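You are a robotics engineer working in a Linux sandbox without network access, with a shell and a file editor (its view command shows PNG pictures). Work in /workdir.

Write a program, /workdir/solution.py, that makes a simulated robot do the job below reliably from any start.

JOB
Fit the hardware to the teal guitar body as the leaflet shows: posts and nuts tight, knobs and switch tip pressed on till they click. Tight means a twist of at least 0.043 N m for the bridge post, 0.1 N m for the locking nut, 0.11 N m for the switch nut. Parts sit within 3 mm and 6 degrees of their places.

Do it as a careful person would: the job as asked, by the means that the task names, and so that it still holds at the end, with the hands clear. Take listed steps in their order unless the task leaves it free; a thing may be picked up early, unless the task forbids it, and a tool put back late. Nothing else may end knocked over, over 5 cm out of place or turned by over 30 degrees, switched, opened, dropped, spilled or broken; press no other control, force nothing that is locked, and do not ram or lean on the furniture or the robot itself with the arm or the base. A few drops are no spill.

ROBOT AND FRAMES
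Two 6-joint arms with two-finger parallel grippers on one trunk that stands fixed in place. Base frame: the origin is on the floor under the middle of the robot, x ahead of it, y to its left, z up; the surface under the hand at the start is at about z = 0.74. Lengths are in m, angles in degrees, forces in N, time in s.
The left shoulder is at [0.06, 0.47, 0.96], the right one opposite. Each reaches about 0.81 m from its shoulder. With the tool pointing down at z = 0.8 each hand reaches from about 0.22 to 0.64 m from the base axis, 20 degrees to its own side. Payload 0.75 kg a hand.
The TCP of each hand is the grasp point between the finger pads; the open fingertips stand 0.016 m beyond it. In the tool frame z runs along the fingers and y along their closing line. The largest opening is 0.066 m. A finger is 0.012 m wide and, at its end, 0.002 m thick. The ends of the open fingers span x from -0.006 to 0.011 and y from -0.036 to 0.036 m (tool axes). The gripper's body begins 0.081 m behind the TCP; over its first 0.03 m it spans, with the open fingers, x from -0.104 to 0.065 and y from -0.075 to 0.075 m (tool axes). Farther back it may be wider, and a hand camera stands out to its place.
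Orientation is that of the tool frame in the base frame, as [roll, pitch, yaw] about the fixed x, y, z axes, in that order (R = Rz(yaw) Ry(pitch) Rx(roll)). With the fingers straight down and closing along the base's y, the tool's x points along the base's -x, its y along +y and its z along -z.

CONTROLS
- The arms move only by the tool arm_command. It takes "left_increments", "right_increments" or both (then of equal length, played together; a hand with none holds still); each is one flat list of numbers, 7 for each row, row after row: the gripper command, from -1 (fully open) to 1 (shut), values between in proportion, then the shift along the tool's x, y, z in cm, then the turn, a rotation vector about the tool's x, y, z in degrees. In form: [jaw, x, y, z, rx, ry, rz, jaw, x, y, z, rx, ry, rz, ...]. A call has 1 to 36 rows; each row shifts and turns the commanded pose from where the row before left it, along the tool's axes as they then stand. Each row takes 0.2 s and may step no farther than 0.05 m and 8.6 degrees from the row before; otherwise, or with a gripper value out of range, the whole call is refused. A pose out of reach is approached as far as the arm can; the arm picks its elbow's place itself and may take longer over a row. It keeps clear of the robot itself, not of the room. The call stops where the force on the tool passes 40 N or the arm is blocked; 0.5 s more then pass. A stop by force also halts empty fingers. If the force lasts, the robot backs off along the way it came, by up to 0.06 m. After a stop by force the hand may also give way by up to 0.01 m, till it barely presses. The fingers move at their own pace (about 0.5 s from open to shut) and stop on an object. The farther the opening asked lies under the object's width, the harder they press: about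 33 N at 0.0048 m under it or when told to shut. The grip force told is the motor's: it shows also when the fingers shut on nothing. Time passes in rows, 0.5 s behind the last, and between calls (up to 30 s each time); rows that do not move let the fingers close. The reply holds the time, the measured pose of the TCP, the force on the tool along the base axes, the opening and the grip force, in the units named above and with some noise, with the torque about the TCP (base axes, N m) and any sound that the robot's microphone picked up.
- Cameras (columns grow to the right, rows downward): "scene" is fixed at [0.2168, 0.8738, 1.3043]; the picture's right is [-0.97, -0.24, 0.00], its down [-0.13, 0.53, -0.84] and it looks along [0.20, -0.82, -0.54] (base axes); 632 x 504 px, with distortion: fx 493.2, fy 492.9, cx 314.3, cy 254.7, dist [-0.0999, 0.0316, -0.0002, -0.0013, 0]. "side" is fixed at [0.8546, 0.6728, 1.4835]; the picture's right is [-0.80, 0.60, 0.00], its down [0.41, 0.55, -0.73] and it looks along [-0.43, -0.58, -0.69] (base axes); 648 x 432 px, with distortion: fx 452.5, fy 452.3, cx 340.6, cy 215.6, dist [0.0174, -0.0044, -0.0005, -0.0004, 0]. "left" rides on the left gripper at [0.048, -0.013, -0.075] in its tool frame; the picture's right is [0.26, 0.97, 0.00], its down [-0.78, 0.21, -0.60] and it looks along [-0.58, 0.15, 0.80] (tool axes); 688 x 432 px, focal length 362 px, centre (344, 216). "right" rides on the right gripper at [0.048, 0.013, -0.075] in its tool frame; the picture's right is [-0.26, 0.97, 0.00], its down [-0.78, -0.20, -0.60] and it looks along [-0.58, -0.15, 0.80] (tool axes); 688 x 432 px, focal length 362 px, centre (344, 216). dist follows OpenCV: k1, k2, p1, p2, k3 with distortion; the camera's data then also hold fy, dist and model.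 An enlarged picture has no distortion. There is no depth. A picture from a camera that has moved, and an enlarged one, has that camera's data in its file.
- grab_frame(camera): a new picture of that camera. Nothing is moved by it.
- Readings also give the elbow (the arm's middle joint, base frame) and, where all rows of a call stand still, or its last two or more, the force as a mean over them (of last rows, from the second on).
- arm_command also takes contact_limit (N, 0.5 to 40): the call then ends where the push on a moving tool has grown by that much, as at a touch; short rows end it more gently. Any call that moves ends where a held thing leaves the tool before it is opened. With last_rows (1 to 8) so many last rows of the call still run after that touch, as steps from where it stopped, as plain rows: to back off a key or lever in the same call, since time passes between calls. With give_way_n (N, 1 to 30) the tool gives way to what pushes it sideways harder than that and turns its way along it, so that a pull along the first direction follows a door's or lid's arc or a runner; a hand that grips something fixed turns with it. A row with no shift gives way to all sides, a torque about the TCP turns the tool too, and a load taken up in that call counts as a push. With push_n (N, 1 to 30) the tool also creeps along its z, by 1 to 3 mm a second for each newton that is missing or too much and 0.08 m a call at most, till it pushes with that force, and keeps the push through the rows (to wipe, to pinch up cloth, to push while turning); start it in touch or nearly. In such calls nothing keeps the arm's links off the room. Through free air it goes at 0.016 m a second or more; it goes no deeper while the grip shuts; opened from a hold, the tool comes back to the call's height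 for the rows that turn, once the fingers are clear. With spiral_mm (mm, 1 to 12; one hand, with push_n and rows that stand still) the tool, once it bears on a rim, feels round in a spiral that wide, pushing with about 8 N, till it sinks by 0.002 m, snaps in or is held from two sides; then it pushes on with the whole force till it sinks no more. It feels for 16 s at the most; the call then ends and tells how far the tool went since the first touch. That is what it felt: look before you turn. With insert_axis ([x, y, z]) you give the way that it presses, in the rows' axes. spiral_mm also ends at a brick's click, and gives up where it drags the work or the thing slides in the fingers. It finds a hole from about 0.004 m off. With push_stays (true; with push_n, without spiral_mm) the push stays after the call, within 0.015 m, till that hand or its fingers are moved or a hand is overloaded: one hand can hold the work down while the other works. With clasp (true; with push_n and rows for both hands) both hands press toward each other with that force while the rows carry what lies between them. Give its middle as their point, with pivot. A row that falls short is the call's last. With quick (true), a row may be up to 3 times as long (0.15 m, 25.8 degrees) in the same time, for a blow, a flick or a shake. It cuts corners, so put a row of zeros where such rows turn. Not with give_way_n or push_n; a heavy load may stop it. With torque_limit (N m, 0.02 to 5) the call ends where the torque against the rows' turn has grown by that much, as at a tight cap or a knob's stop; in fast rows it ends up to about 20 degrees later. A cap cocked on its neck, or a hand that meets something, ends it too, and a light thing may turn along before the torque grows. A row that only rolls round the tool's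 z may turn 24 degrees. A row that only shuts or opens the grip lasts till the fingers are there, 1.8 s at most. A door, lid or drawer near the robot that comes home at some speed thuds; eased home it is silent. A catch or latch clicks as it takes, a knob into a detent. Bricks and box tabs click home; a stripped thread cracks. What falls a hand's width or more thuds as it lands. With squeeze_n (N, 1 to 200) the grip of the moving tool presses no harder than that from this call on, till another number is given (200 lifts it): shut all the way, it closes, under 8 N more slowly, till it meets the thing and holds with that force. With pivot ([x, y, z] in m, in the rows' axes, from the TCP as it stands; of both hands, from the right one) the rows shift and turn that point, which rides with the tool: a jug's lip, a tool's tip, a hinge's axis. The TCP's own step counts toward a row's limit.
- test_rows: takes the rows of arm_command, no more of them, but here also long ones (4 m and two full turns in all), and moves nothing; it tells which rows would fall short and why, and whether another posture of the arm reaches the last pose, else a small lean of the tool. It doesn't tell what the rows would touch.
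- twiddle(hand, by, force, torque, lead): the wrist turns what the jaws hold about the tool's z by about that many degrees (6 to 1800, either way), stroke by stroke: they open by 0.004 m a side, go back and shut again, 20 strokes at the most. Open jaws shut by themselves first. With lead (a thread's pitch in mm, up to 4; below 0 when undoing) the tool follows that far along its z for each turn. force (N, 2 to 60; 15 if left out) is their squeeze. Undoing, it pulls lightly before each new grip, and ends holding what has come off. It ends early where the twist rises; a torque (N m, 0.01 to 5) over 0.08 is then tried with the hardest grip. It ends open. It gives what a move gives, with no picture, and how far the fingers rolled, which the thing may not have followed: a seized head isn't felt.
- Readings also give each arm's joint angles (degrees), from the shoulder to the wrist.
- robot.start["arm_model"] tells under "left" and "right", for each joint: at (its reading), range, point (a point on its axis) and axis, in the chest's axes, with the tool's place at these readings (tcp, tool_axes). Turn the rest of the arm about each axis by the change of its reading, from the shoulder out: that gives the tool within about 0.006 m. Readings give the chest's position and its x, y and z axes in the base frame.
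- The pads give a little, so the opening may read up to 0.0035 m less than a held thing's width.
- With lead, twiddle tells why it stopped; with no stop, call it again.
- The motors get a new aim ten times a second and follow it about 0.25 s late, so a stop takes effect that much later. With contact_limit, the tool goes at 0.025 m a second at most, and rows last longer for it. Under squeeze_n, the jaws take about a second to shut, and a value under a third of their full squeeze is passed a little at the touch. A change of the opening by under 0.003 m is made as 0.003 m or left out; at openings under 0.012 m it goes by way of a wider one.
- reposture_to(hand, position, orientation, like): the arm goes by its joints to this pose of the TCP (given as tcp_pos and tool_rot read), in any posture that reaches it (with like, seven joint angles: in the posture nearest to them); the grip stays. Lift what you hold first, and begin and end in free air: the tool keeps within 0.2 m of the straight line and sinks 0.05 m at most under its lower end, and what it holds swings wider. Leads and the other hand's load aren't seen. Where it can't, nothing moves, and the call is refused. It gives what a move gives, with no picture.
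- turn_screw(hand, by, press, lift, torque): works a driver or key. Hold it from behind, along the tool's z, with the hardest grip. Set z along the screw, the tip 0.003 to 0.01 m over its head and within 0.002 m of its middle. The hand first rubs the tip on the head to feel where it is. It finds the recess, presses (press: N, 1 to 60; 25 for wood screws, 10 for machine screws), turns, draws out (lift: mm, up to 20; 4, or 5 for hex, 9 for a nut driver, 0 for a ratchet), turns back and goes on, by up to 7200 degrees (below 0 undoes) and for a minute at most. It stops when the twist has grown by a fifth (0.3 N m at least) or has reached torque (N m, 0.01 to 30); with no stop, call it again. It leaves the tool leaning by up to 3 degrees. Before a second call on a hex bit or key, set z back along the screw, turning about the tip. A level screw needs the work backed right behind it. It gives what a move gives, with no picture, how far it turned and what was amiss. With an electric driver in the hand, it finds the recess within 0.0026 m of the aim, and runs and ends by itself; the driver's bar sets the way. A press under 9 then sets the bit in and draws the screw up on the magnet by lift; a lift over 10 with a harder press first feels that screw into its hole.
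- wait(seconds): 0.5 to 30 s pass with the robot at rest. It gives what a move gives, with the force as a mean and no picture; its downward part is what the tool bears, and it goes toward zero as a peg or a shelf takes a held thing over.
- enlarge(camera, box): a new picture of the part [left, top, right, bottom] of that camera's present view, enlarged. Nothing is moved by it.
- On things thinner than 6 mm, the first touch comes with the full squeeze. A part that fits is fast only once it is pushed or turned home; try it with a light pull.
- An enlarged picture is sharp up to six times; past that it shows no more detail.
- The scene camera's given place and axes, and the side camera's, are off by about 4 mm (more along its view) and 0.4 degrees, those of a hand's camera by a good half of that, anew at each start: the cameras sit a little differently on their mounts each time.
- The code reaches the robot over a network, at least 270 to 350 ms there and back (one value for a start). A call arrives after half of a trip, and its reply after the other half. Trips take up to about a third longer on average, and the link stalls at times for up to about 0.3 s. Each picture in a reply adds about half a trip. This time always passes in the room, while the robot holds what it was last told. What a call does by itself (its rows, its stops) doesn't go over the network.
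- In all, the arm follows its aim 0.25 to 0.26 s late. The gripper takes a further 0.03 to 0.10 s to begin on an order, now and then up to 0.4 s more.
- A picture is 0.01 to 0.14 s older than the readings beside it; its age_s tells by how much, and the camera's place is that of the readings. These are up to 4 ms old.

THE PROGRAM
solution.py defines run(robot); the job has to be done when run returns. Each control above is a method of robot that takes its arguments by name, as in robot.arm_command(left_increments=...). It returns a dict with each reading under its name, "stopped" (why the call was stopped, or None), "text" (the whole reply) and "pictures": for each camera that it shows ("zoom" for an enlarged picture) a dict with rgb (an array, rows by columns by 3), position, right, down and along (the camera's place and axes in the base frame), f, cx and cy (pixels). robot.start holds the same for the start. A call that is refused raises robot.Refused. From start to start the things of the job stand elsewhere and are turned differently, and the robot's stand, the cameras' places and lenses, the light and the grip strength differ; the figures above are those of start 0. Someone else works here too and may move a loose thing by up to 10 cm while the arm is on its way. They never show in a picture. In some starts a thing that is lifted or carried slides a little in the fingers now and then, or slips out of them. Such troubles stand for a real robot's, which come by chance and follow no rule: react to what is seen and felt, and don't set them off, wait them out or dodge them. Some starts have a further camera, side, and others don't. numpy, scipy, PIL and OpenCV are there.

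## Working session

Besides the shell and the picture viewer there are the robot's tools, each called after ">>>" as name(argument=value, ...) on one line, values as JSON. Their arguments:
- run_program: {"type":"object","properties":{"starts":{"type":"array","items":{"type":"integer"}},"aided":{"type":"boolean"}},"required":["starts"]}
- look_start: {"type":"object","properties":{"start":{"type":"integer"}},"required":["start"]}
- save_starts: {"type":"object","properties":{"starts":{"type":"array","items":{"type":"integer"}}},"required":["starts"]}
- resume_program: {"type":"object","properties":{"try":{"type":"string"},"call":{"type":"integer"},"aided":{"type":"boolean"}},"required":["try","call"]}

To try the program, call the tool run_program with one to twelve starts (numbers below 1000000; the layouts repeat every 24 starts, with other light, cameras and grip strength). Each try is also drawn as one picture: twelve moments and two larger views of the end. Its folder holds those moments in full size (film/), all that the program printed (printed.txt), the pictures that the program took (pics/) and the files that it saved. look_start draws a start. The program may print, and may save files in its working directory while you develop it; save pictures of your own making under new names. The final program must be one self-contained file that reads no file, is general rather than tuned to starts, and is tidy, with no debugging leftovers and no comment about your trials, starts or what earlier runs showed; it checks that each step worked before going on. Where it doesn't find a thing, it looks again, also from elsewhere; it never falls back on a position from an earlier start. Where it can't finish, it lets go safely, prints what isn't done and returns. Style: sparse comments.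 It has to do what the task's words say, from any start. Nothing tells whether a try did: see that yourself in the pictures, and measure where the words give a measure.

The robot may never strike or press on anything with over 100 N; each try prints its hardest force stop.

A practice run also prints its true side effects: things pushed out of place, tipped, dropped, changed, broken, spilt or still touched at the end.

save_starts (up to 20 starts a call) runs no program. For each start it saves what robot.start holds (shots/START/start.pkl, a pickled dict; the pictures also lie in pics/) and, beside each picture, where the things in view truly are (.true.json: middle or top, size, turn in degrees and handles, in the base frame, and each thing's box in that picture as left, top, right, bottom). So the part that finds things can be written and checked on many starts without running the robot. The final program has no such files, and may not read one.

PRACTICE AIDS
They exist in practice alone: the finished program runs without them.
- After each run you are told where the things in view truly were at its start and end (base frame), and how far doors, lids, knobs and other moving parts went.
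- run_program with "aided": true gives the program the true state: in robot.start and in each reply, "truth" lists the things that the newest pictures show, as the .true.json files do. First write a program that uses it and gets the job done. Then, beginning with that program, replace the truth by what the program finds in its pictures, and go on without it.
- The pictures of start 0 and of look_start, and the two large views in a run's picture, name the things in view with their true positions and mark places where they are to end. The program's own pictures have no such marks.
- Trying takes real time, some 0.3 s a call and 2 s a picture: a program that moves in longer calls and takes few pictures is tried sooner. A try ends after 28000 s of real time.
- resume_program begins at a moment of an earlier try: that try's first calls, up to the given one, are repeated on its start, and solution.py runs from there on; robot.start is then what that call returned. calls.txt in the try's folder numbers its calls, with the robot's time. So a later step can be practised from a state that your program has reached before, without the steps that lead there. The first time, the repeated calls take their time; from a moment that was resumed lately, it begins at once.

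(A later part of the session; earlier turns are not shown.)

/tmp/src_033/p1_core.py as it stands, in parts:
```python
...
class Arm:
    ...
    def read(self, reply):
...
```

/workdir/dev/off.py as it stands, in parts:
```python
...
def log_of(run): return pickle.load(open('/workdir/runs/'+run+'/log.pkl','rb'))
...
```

```bash
cd /workdir; sed -n 1222,1880p runs/033_start121/out.txt | sed 's/  */ /g' | cut -c1-200 | tail -42; sed -n 1222,1880p runs/033_start121/out.txt | grep "revolve" | sed 's/  */ /g' | cut -c1-200 | awk 'NR%8==1' | head -30
```

```text
[2214 4414s] nudge [-0.01 -0.95 -1.01] got [-1.11 -0.59 -2.21] strain [ 0.63 -0.7 0.58] F [ 8. 7.6 -0.3]
[2214 4414s] home 4s miss [ 1.1 -0.36 1.2 ]
[2216 4417s] revolve 8..15 lag [ 0.55 -0.98 -1.33 -0.11 -0.36 0.1 ] tq 0.040 [-6.1 -6. 0.1] open 17.2 sq 33 at [ 2.72 -1.92 2.92]
[2219 4423s] nudge [-0.32 2.36 -0.04] got [-0.82 2.17 0.25] strain [-0.23 -0.03 -0.2 ] F [ 5.4 2.9 -1.2]
[2219 4423s] home 2s miss [ 0.5 0.18 -0.29]
[2221 4426s] revolve 8..15 lag [ 0.65 -0.88 -1.58 -0.4 -0.18 0.6 ] tq 0.110 [-7.5 -5.1 -0.3] open 17.2 sq 33 at [ 3.09 -2.39 4.25]
[2224 4431s] nudge [-0.01 1.57 -0.66] got [-0.25 0.79 -0.49] strain [-0.01 0.05 0.04] F [ 7.2 3.9 -0.4]
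[2224 4431s] home 2s miss [ 0.25 0.78 -0.17]
[2226 4435s] revolve 8..15 lag [ 0.65 -0.85 -1.75 -0.27 -0.06 0.33] tq 0.040 [-7.5 -4.4 -0.9] open 17.4 sq 33 at [ 1.48 -2.23 3.84]
[2229 4440s] nudge [-0.03 0.85 -1.56] got [-0.07 1.26 -0.74] strain [-0.33 0.01 -0.86] F [ 6.6 5.6 -1.6]
[2230 4441s] nudge [ 0.04 -0.41 -0.83] got [-0.82 1.27 -0.3 ] strain [-0.19 -0.13 -0.57] F [ 6.5 4.2 -0.8]
[2231 4443s] nudge [ 0.86 -1.69 -0.52] got [-0.28 -0.3 -1.96] strain [ 1.07 -1.49 0.27] F [7.2 6.3 0.2]
[2232 4445s] nudge [ 1.14 -1.38 1.43] got [ 1.08 -1.3 0.46] strain [ 0.65 -0.55 1.1 ] F [ 5.7 4.3 -1.3]
[2232 4445s] home 6s miss [ 0.05 -0.09 0.97]
[2234 4448s] revolve 8..15 lag [ 0.54 -0.77 -1.77 -0.08 -0.03 0.34] tq 0.080 [-7.4 -5.4 -0.3] open 17.2 sq 33 at [ 4.03 -2.9 2.66]
[2237 4453s] nudge [-0.76 2.57 0.51] got [-1.18 1.35 -0.87] strain [-0.3 0.45 0. ] F [ 7.1 3.9 -0.6]
[2238 4455s] nudge [0.43 1.22 1.38] got [0. 0.47 0.17] strain [0.11 0.08 0.56] F [ 6.8 5.2 -0.1]
[2238 4455s] home 3s miss [0.42 0.75 1.22]
[2240 4458s] revolve 8..15 lag [ 0.57 -1.16 -1.09 -0.07 -0.51 0.67] tq 0.100 [-6.6 -5.7 -0.9] open 16.9 sq 33 at [ 3.15 -2.23 3.02]
[2243 4463s] nudge [-0.47 2.35 -1.44] got [-0.5 2.44 -1.5 ] strain [-0.06 0.11 0.02] F [ 6.7 3.8 -1.2]
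[2243 4463s] home 2s miss [ 0.02 -0.09 0.06]
[2245 4466s] revolve 8..15 lag [ 0.7 -0.73 -1.96 -0.36 0.15 0.63] tq 0.090 [-5.8 -6.7 0.6] open 17.2 sq 32 at [ 3.4 -2.42 4. ]
[2248 4472s] nudge [-0.74 1.73 -2.04] got [-1.68 3.37 -1.36] strain [-0.32 -0.07 -0.84] F [ 6.1 4.9 -1.4]
[2249 4473s] nudge [ 0.93 -1.65 -0.68] got [-0.76 -0.27 -1.9 ] strain [ 1.13 -1.44 0.07] F [ 5.8 5.6 -0.5]
[2250 4475s] nudge [ 1.7 -1.38 1.22] got [ 2.85 -3.11 -0.04] strain [-0.22 0.29 -0.04] F [ 7.5 5.3 -1.2]
[2251 4477s] nudge [-1.15 1.73 1.26] got [-1.54 2.2 0.27] strain [0. 0. 0.] F [4.2 2.9 0.2]
[2251 4477s] home 7s miss [ 0.39 -0.47 0.99]
[2253 4480s] revolve 8..15 lag [ 0.56 -0.95 -1.55 -0.08 -0.17 0.43] tq 0.130 [-4.7 -3.2 0. ] open 16.5 sq 33 at [ 3.89 -2.81 2.48]
[2256 4485s] nudge [-0.57 2.1 -2.07] got [-1.18 2.12 -2.04] strain [-0.1 0.14 0. ] F [6.7 4.6 0.4]
[2256 4485s] home 2s miss [ 0.61 -0.02 -0.03]
[2258 4489s] revolve 8..15 lag [ 0.65 -0.85 -1.68 0.02 0.22 0.48] tq 0.150 [-0.9 -3. -0.5] open 15.4 sq 33 at [ 5.05 -2.53 4.53]
[2261 4494s] nudge [-0.69 2. -1.91] got [-0.75 2.19 -0.94] strain [-0.52 0.15 -1.38] F [ 6. 5.5 -0.6]
[2262 4495s] nudge [ 0.06 -0.19 -0.97] got [0.02 0.94 0.04] strain [-1.17 -0.83 -2.57] F [ 6. 4.6 -0.1]
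[2262 4495s] home 3s miss [ 0.04 -1.13 -1.01]
[2264 4499s] revolve 5..10 lag [ 0.59 -0.9 -1.56 -0.07 -0.01 0.47] tq 0.120 [-5.4 -5.6 -0.1] open 14.5 sq 32 at [ 5.69 -1.79 4.7 ]
[2265 4501s] >> arm_command stopped in row 2 (right hand): the held thing left the tool; the commanded pose is now the measured one
[2266 4502s] screw TROUBLE the hand was stopped
[2269 4508s] recover 6s 
[2271 4513s] travel 2s right q[ 45. 56. 34. 5. 60. -152.] open 66.0 sq 0
[2271 4513s] RESULT SWITCH_NUTS FAILED 1645 
[2272 4520s] travel 6s right q[ 5. -11. 95. -0. 85. -0.] open 66.0 sq 0
[2272 4520s] USAGE 541 MB 343 s
[1380 2979s] revolve 0..105 lag [ 0.37 -0.24 -0.11 0.2 -0.41 0.27] tq 0.050 [-6.6 -5.6 7.2] open 17.2 sq 33 at [ 4.21 -2.42 9.16]
[1446 3099s] revolve 8..15 lag [ 0.31 -1.08 -1.71 -0.27 0.53 0.45] tq 0.010 [-7.5 -6.1 0.5] open 17.4 sq 33 at [ 2.33 -0.09 7.74]
[1494 3181s] revolve 8..15 lag [ 0.35 -1.14 -1.43 -0.15 0.31 0.38] tq 0.090 [-6.5 -5.6 0.1] open 17.6 sq 33 at [ 3.03 -0.55 8.11]
[1559 3292s] revolve 8..15 lag [ 0.29 -1.17 -0.88 -0.06 -0.01 0.12] tq 0.090 [-4.2 -3.4 0. ] open 17.8 sq 33 at [ 3.54 -0.43 6.83]
[1599 3363s] revolve 8..15 lag [ 0.37 -1. -1.26 -0.21 0.1 0.17] tq 0.080 [-3.7 -2.8 0.4] open 17.4 sq 32 at [ 3.18 -0.65 5.73]
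[1642 3436s] revolve 8..15 lag [ 0.38 -1.05 -0.91 -0.15 -0.02 0.24] tq 0.020 [ 0.3 -1.2 0.3] open 17.2 sq 32 at [ 2.99 -1.05 4.64]
[1679 3501s] revolve 8..15 lag [ 0.39 -0.53 -1.91 -0.2 0.38 0.4 ] tq 0.090 [-7.3 -7. -0.7] open 17.6 sq 33 at [ 3.47 -0.81 5.65]
[1712 3560s] revolve 8..15 lag [ 0.34 -0.75 -1.43 -0.19 -0.06 0.28] tq 0.110 [-7.3 -5.6 -0.4] open 17.8 sq 33 at [ 3.64 -0.93 5.51]
[1757 3637s] revolve 8..15 lag [ 0.46 -0.89 -1.33 -0.4 -0.02 0.48] tq 0.050 [-7.9 -5.9 0.8] open 17.4 sq 33 at [ 2.73 -0.86 5.95]
[1811 3729s] revolve 8..15 lag [ 0.37 -0.9 -1.66 -0.25 0.27 0.23] tq 0.010 [-4.9 -3.9 0.2] open 17.2 sq 33 at [ 3.1 -1.18 4.63]
[1871 3830s] revolve 8..15 lag [ 0.34 -1.02 -0.94 -0.12 -0.19 0.06] tq 0.080 [-2.4 -2.4 0. ] open 17.8 sq 33 at [ 3.56 -1.16 4.66]
[1909 3897s] revolve 8..15 lag [ 0.32 -0.84 -1.26 -0.1 0.14 0.21] tq 0.080 [-4.4 -4.4 -0.6] open 17.8 sq 33 at [ 3.22 -1.33 4.67]
[1957 3978s] revolve 8..15 lag [ 0.39 -0.99 -0.76 -0.31 -0.27 0.38] tq 0.060 [-6.7 -5.1 -0.8] open 17.2 sq 33 at [ 3.24 -1.38 2.55]
[2007 4063s] revolve 8..15 lag [ 0.42 -0.87 -1.16 -0.18 0.04 0.28] tq 0.060 [-7.2 -5.2 0.5] open 17.2 sq 33 at [ 0.87 -1.43 3.71]
[2053 4141s] revolve 8..15 lag [ 0.39 -0.84 -1.34 -0.05 0.06 0.26] tq 0.020 [-1.4 -0.4 0.5] open 17.2 sq 33 at [ 3.04 -2.21 4.55]
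[2112 4240s] revolve 8..15 lag [ 0.36 -0.49 -1.76 0.03 0.35 0.36] tq 0.040 [-5.7 -5. -0.2] open 17.2 sq 33 at [ 3.79 -2.15 3.66]
[2165 4330s] revolve 8..15 lag [ 0.44 -1.25 -0.84 -0.11 -0.57 0.45] tq 0.040 [-6.5 -6.7 -0.3] open 16.5 sq 33 at [ 5.03 -1.87 3.99]
[2209 4406s] revolve 8..15 lag [ 0.57 -1.34 -0.67 -0.16 -0.71 0.2 ] tq 0.070 [-7.1 -7.1 0. ] open 16.1 sq 33 at [ 5.03 -2.02 4.72]
[2258 4489s] revolve 8..15 lag [ 0.65 -0.85 -1.68 0.02 0.22 0.48] tq 0.150 [-0.9 -3. -0.5] open 15.4 sq 33 at [ 5.05 -2.53 4.53]
```

```bash
cd /workdir; cat dev/mk.py; cat dev/state.py; cat dev/devrun.py | head -80; cat dev/off.py; cat dev/dry.py
```

```text
# usage: mk.py LIMIT driver.py 7:POSTS,POSTS 16:KNOBS ...
import sys,pickle,base64,os,subprocess,numpy as np
T={};S={}
for a in sys.argv[3:]:
    n,t=a.split(':')[:2]; n=int(n); st=pickle.load(open('/workdir/shots/%d/start.pkl'%n,'rb'))
    T[tuple(np.round(st['pictures']['scene']['position'],3).tolist())]=(n,t.split(','))
    f=a.split(':')[2] if a.count(':')>1 else '/workdir/states/%d.bin'%n
    if os.path.exists(f): S[n]=base64.b64encode(open(f,'rb').read()).decode()
open('/tmp/tasks.py','w').write('\nLIMIT=%s\nTASKS=%r\nSTATES=%r\n'%(sys.argv[1],T,S))
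subprocess.run(['/workdir/dev/build.sh','dev/state.py',*sys.argv[2].split(','),'/tmp/tasks.py'])
import base64, zlib
def save_state(w):
    P = lambda p: None if p is None else (p.p, p.R)
    arms = w.bot.arms
    return zlib.compress(pickle.dumps(dict(cal=[np.r_[a.offset, a.mount] for a in arms], body=P(w.body), mat=P(w.mat), hull=w.hull, front=w.front, stand=P(w.stand),
        parts=[(p.kind.name, P(p.pose), P(p.grip), P(p.last), p.fitted, p.moved) for p in w.parts], more=[(p.pinch, p.width, p.askew, p.turned) for p in w.parts], held=[w.parts.index(a.held) if a.held else None for a in arms], jaw=[a.jaw for a in arms], aim=[a.aim for a in arms], bias=[a.bias for a in arms])))
def load_state(bot, blob):
    d = pickle.loads(zlib.decompress(blob)); P = lambda p: Pose(*p) if isinstance(p, tuple) else None
    kinds = {k.name: k for k in globals().values() if isinstance(k, Kind)}
    w = World.__new__(World); w.body_checked = False; w.vain_grasps = []; w.examined = []; w.bot, w.chart, w.hull, w.front, w.parts = bot, Chart(0, MM), d['hull'], d['front'], []
    for name, pose, grip, last, fitted, moved in d['parts']:
        p = Part(kinds[name], P(pose)); p.grip, p.last, p.fitted, p.moved = P(grip), P(last), fitted, moved; w.parts.append(p)
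    for p, m in zip(w.parts, d.get('more', ())): p.pinch, p.width, p.askew, p.turned = m
    w.stand = P(d['stand']) if 'stand' in d else [p.pose for p in w.parts if p.kind is GUARDS][0]
    for a, c, h in zip(bot.arms, d['cal'], d['held']): a.offset, a.mount, a.held = c[:6], c[6:], None if h is None else w.parts[h]
    w.build(P(d['body']), P(d['mat'])); w.saved = d
    return w

# ---- dev harness
import pickle, time, traceback
np.set_printoptions(precision=2, suppress=True, linewidth=200)
CAL = {18: ([0.23,0.35,-0.19,0.05,0.00,-2.76,1.92,-0.90,0.45,-0.06,-0.17,0.08],[0.26,0.06,0.08,-1.54,0.74,0.15,5.41,1.06,-2.84,0.08,0.02,0.01])}
OUT = open('out.txt', 'w')
SHOTS, LOG = [], []
NOW = [0., 0]
def say(*a):
    print('[%d %.0fs]' % (NOW[1], NOW[0]), *a, file=OUT, flush=True)
def setcal(b, n):
    for arm, c in zip(b.arms, CAL[n]):
        arm.offset = rad(c[:6]); arm.mount = np.r_[np.array(c[6:9]) / 1000, rad(c[9:])]
def keep(name, pic, **kw):
    cv2.imwrite('s%03d_%s.jpg' % (len(SHOTS), name), pic.rgb[:, :, ::-1], [cv2.IMWRITE_JPEG_QUALITY, 97])
    SHOTS.append(dict(name=name, p=pic.pose.p, R=pic.pose.R, f=pic.f, c=pic.c, q=pic.q, side=pic.arm.side, opening=pic.opening, tool=(pic.tool.p, pic.tool.R), call=NOW[1], fingers=pic.fingers, **kw))
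    return pic
_call = Bot.call
def call(self, name, **kw):
    aims = [a.aim.copy() for a in self.arms]
    r = _call(self, name, **kw)
    NOW[1] += 1
    NOW[0] = r.get('clock', NOW[0])
    LOG.append(dict(name=name, kw=kw, r={k: v for k, v in r.items() if k not in ('pictures',)}, aims=aims, qs=[a.q.copy() for a in self.arms], n=NOW[1]))
    extra = [l for l in r.get('text', '').split('\n') if l and not l.startswith(('clock', 'left_', 'right_', 'chest', 'truth')) and 'joints allow' not in l]
    if extra and name not in ('enlarge', 'grab_frame'): say('   >>', name, ' | '.join(extra)[:400])
    return r
Bot.call = call
def dump():
    pickle.dump(LOG, open('log.pkl', 'wb')); pickle.dump(SHOTS, open('shots.pkl', 'wb'))
def run(robot):
    try:
        main(robot)
    except Exception:
        say(traceback.format_exc())
    finally:
        dump()
import sys,pickle,glob,cv2,time,numpy as np
np.set_printoptions(precision=2,suppress=True,linewidth=200)
for f in sorted(glob.glob('/workdir/src/p*.py')): exec(compile(open(f).read(),f,'exec'))
class Fake: pass
def fakebot(n):
    r=Fake(); r.start=pickle.load(open(f'/workdir/shots/{n}/start.pkl','rb')); return Bot(r)
def shots(run,only=None):
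    out=[]
    for i,s in enumerate(pickle.load(open(run+'/shots.pkl','rb'))):
        if only and not any(o in s['name'] for o in only): continue
        f=glob.glob('%s/s%03d_*'%(run,i))[0]
        p=Picture(cv2.imread(f)[:,:,::-1].copy(),s['f'],s['c'],Pose(s['p'],s['R'])); p.i=i
        p.__dict__.update({k:v for k,v in s.items() if k not in('p','R','tool')})
        if 'tool' in s:
            p.tool=Pose(*s['tool']); p.fingers=s.get('fingers') or [(p.pose.inv@p.tool)@c for c in finger_hulls(p.opening)]
        out.append(p)
    return out
def draw(pic,shape=None,pose=None,im=None,col=(0,255,0),step=.6e-3,text=None):
    if im is None: im=np.ascontiguousarray(pic.rgb[:,:,::-1]).astype(np.uint8)
    if shape is not None:
        for u in outline_in(pic,shape,pose,step)[1]:
            if abs(u).max()<3000: cv2.circle(im,(int(u[0]*16),int(u[1]*16)),14,col,-1,cv2.LINE_AA,4)
    if text: cv2.putText(im,text,(125,20),0,.6,(0,255,255),2)
    return im
def grid(ims,cols,s=1,crop=0,out='/workdir/pics/t.png'):
    ims=[i[:,crop:i.shape[1]-crop] for i in ims]
    if s!=1: ims=[cv2.resize(i,None,fx=s,fy=s,interpolation=cv2.INTER_AREA) for i in ims]
    h=max(i.shape[0] for i in ims); w=max(i.shape[1] for i in ims)
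    ims=[np.pad(i,((0,h-i.shape[0]),(0,w-i.shape[1]),(0,0))) for i in ims]
    while len(ims)%cols: ims.append(ims[0]*0)
    cv2.imwrite(out,np.vstack([np.hstack(ims[i:i+cols]) for i in range(0,len(ims),cols)]))
def rect(pic,O,a,b,ea,eb,k=16,step=2):
    xs=np.arange(-ea,ea,1/k); ys=np.arange(eb[1],eb[0],-1/k)
    P=O+xs[None,:,None]*a/1000+ys[:,None,None]*b/1000
    im=cv2.remap(pic.rgb[:,:,::-1],pic.project(P).astype(np.float32),None,cv2.INTER_LINEAR); g=im.copy()
    for x in range(-int(ea//step)*step,int(ea)+1,step):
        u=int((x+ea)*k); cv2.line(g,(u,0),(u,len(ys)),(0,255,0) if x%(5*step) else (0,0,255)); cv2.putText(im,str(x),(u-5,10),0,.33,(255,255,0))
    for y in range(-int(-eb[0]//step)*step,int(eb[1])+1,step):
        v=int((eb[1]-y)*k); cv2.line(g,(0,v),(len(xs),v),(0,255,0) if y%(5*step) else (0,0,255)); cv2.putText(im,str(y),(0,v+3),0,.33,(255,255,0))
    im=cv2.addWeighted(im,.8,g,.2,0); cv2.putText(im,getattr(pic,'name',''),(30,len(ys)-5),0,.5,(0,255,255)); return im
def tri(pics,uvs):
    A=np.zeros((3,3));b=np.zeros(3)
    for p,uv in zip(pics,uvs):
        d=unit(p.ray(uv)); M=np.eye(3)-np.outer(d,d); A+=M;b+=M@p.pose.p
    return np.linalg.solve(A,b)
def side(pic,O,ea=12,eb=(-6,20),**k):
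    d=unit((O-pic.pose.p)*[1,1,0]); return rect(pic,np.array(O),np.cross(d,UP),UP,ea,eb,**k)
def survey_of(run,n=None,only=['wide']):
    n=int(run.split('start')[-1]) if n is None else n
    b=fakebot(n%24); P=shots(run,only)
    for p in P: p.arm=b.left if p.side=='left' else b.right; p.arm.place_picture(p)
    return b,P
def calibrated(run):
    b,P=survey_of(run)
    for a,c in zip(b.arms,pickle.load(open(run+'/cal.pkl','rb'))[0]): a.offset,a.mount=c[:6],c[6:]
    for p in P: p.arm.place_picture(p)
    return b,P
def mosaic(P,z,cell=.001,slant=45,**k):
    ch=Chart(z,cell,**k); A=np.array([np.where(ch.shown(p,slant)[...,None]>0,ch.warp(p,p.rgb),np.nan) for p in P],np.float16)
    import warnings; warnings.simplefilter('ignore')
    out=np.zeros(A.shape[1:],np.uint8)
    for i in range(0,len(out),50): out[i:i+50]=np.nan_to_num(np.nanmedian(A[:,i:i+50].astype(np.float32),0))
    return ch,out
def topview(ch,im,step=.05):
    im=np.ascontiguousarray(im[::-1,::-1,::-1]); H,W=im.shape[:2]
    for x in np.arange(.0,1,step):
        r=int(H-1-(x-ch.low[0])/ch.cell); cv2.line(im,(0,r),(12,r),(0,255,0)); cv2.putText(im,'%.2f'%x,(14,r+4),0,.4,(0,255,0))
    for y in np.arange(-.8,.8,step):
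        c=int(W-1-(y-ch.low[1])/ch.cell); cv2.line(im,(c,0),(c,12),(0,255,0)); cv2.putText(im,'%.2f'%y,(c-14,24),0,.35,(0,255,0))
    return im
import json
def truth(n):
    T={}
    for f in glob.glob('/workdir/shots/%d/pics/*.true.json'%(n%24)):
        for t in json.load(open(f))['things']: T[t['name'],tuple(t['centre'])]=t
    return list(T.values())
def known(n):
    run='runs/013_start%d'%n; b,P=calibrated(run); c=pickle.load(open(run+'/cal.pkl','rb')); return b,P,Pose(*c[1]),Pose(*c[2])
def surveyed(run,only=None):
    n=int(run.split('start')[-1]); b=fakebot(n%24); c=pickle.load(open(run+'/cal.pkl','rb'))
    for a,v in zip(b.arms,c[0]): a.offset,a.mount=v[:6],v[6:]
    P=shots(run,only)
    for p in P: p.arm=b.left if p.side=='left' else b.right; p.arm.place_picture(p)
    return b,P,Pose(*c[1]),Pose(*c[2]),c
def finely(run,use=None):
    b,P,G,M,c=surveyed(run); S=[];Q=[]
    for p in P:
        if p.name.startswith('mark') and int(p.name[4:])<17:
            k=int(p.name[4:]); t=int(k>=13); s=sighting(p,*(FIXTURES+MAT_MARKS)[k],(G,M)[t])
            if s: S.append((t,*s)); Q.append(p)
    (G,M),miss=calibrate_finely(b.arms,Q,S,(G,M),c[3]); print('miss',miss/MM,len(S))
    for p in P: p.arm.place_picture(p)
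    return b,P,G,M,c,S,Q
def plan_view(P,pose,z,x=(-200,200),y=(-280,200),k=2,n=5):
    xs=np.arange(*x,1/k); ys=np.arange(y[1],y[0],-1/k); X=pose@(np.dstack([*np.meshgrid(xs,ys),np.full((len(ys),len(xs)),z)])*MM)
    A=[];W=[]
    for p in P:
        uv=p.project(X).astype(np.float32); ok=cv2.remap(p.free(),uv,None,cv2.INTER_NEAREST)>0
        if ok.any(): A.append(cv2.remap(p.rgb[:,:,::-1],uv,None,cv2.INTER_LINEAR)); W.append((ok*unit(p.pose.p-X)[...,2]).astype(np.float32))
    A=np.array(A); o=np.argsort(-np.array(W),0)[:n]
    im=np.median(np.take_along_axis(A,o[...,None],0),0); im=np.uint8(np.clip(255*(im/255)**.6,0,255)).copy()
    for v in range(x[0],x[1],20): u=int((v-x[0])*k); cv2.line(im,(u,0),(u,8),(0,255,0)); cv2.putText(im,str(v),(u-12,20),0,.33,(0,255,0))
    for v in range(y[0],y[1],20): u=int((y[1]-v)*k); cv2.line(im,(0,u),(8,u),(0,255,0)); cv2.putText(im,str(v),(10,u+4),0,.33,(0,255,0))
    return im
KINDS={k.name:k for k in (POSTS,SPACERS,NUTS,KNOBS,TIPS,WASHERS,SWITCH_NUTS,TAILPIECES,BRIDGES,PICKUPS,RINGS,GUARDS)}
exec(open('/workdir/dev/state.py').read())
def world_of(run,call=None):
    run='/workdir/runs/'+run; n=int(run.split('start')[-1]); b=fakebot(n%24)
    return load_state(b,open(run+('/state_%d.bin'%call if call else '/state.bin'),'rb').read())
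def log_of(run): return pickle.load(open('/workdir/runs/'+run+'/log.pkl','rb'))
def truth_at(L,call,name=''):
    return [(t['name'],t['centre'],t['size'],t['yaw'],t['tilt']) for t in L[call-1]['r'].get('truth',[]) if name in t['name']]
# kinematic dry run of solution.py: dry.py START
import sys,os,pickle,numpy as np
os.makedirs('/tmp/dry%s'%sys.argv[1],exist_ok=True); os.chdir('/tmp/dry%s'%sys.argv[1])
exec(compile(open('/workdir/solution.py').read(),'/workdir/solution.py','exec'))
class Robot:
    class Refused(Exception): pass
    def __init__(s,n):
        s.start=pickle.load(open('/workdir/shots/%d/start.pkl'%n,'rb')); s.t=0; s.b=Bot(s); s.open={'left':.066,'right':.066}
        s.cmd={a.side:a.forward(a.q) for a in s.b.arms}
    def settle(s,a):
        aim=a.inverse(s.cmd[a.side]); d,u=a.lags(a.q); a.q=aim-np.clip(aim-a.q,d,u)
    def reply(s,stopped=None,text=''):
        r=dict(clock=s.t,stopped=stopped,text=text)
        for a in s.b.arms:
            P=a.forward(a.q); k=a.side+'_'
            r.update({k+'joint angles':np.insert(deg(a.q),2,0),k+'tool_rot':Rotation.from_matrix(P.R).as_euler('xyz',degrees=True),k+'tcp_pos':P.p,k+'opening':s.open[a.side],k+'grip_force':0,k+'contact_force':[0,0,0],k+'torque':[0,0,.25 if CUR[0] and (CUR[0].turned or 0)>1650 else .05]})
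        return r
    def arm_command(s,**k):
        for a in s.b.arms:
            for row in np.reshape(k.get(a.side+'_increments',[]),(-1,7)):
                s.cmd[a.side]=s.cmd[a.side]@Pose(row[1:4]/100,turn(rad(row[4:]))); s.settle(a); s.t+=.2
                s.open[a.side]=(1-row[0])/2*.066 or CUR[0].width
        s.t+=.9; return s.reply('torque' if 'torque_limit' in k and np.random.rand()<.3 else None,'heard: snap' if CUR[0] and CUR[0].kind in (KNOBS,TIPS) and np.random.rand()<.3 else '')
    def reposture_to(s,hand,position,orientation,like):
        s.cmd[hand]=Pose(position,Rotation.from_euler('xyz',orientation,degrees=True).as_matrix()); s.settle(getattr(s.b,hand)); s.t+=1.2; return s.reply()
    def pic(s,camera):
        a=getattr(s.b,camera); P=a.forward(a.q)@a.lens; s.t+=.55
        return dict(rgb=np.random.randint(100,110,(432,688,3)).astype(np.uint8),position=P.p,right=P.R[:,0],down=P.R[:,1],along=P.R[:,2],f=1000,cx=344,cy=216)
    def grab_frame(s,camera): return dict(pictures={camera:s.pic(camera)})
    def enlarge(s,camera,box): return dict(pictures={'zoom':s.pic(camera)})
CUR=[None]; plan0=plan_take; fit00=fit; TQ=[0]
def plan_take(w,part,*a): CUR[0]=part; return plan0(w,part,*a)
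def fit(p,shape,pose,*a,**k): fit00(p,shape,pose,*a,**k); return pose,.8,1.
def slide(p,shape,pose,*a): return 1,pose
st0=start_thread
def start_thread(w,arm,*a): st0(w,arm,*a); return 90
run(Robot(int(sys.argv[1])))
```

```bash
cd /workdir; cat > /tmp/a.py <<'E'
exec(open('/workdir/dev/off.py').read())
L=log_of('033_start121')
for i,l in enumerate(L):
    if i>1360 and l['r'].get('truth') and l['name'] in('enlarge','grab_frame'):
        print(i+1,[(t['name'],np.round(np.array(t['centre'])*1000,1).tolist(),t['yaw'],t['tilt']) for t in l['r']['truth'] if 'switch' in t['name'] or 'body' in t['name']])
E
OMP_NUM_THREADS=1 python /tmp/a.py; cat runs/033_start121/printed.txt; ls runs/033_start121 | grep state
```

```text
1365 [('switch washer', [566.0, -132.0, 791.0], -42.0, 0)]
1368 [('switch washer', [566.0, -132.0, 791.0], -42.0, 0)]
1369 [('switch washer', [566.0, -132.0, 791.0], -42.0, 0)]
the bridge post is not where it was; trying again
the bridge post is not where it was; trying again
the pickup ring has shifted in the fingers; trying again
the arm was stopped on its way; trying again
the hand was stopped; trying again
state.bin
state_1008.bin
state_1037.bin
state_1071.bin
state_1132.bin
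state_1189.bin
state_1215.bin
state_1335.bin
state_2272.bin
state_476.bin
state_600.bin
state_632.bin
state_660.bin
state_757.bin
state_852.bin
state_949.bin
```

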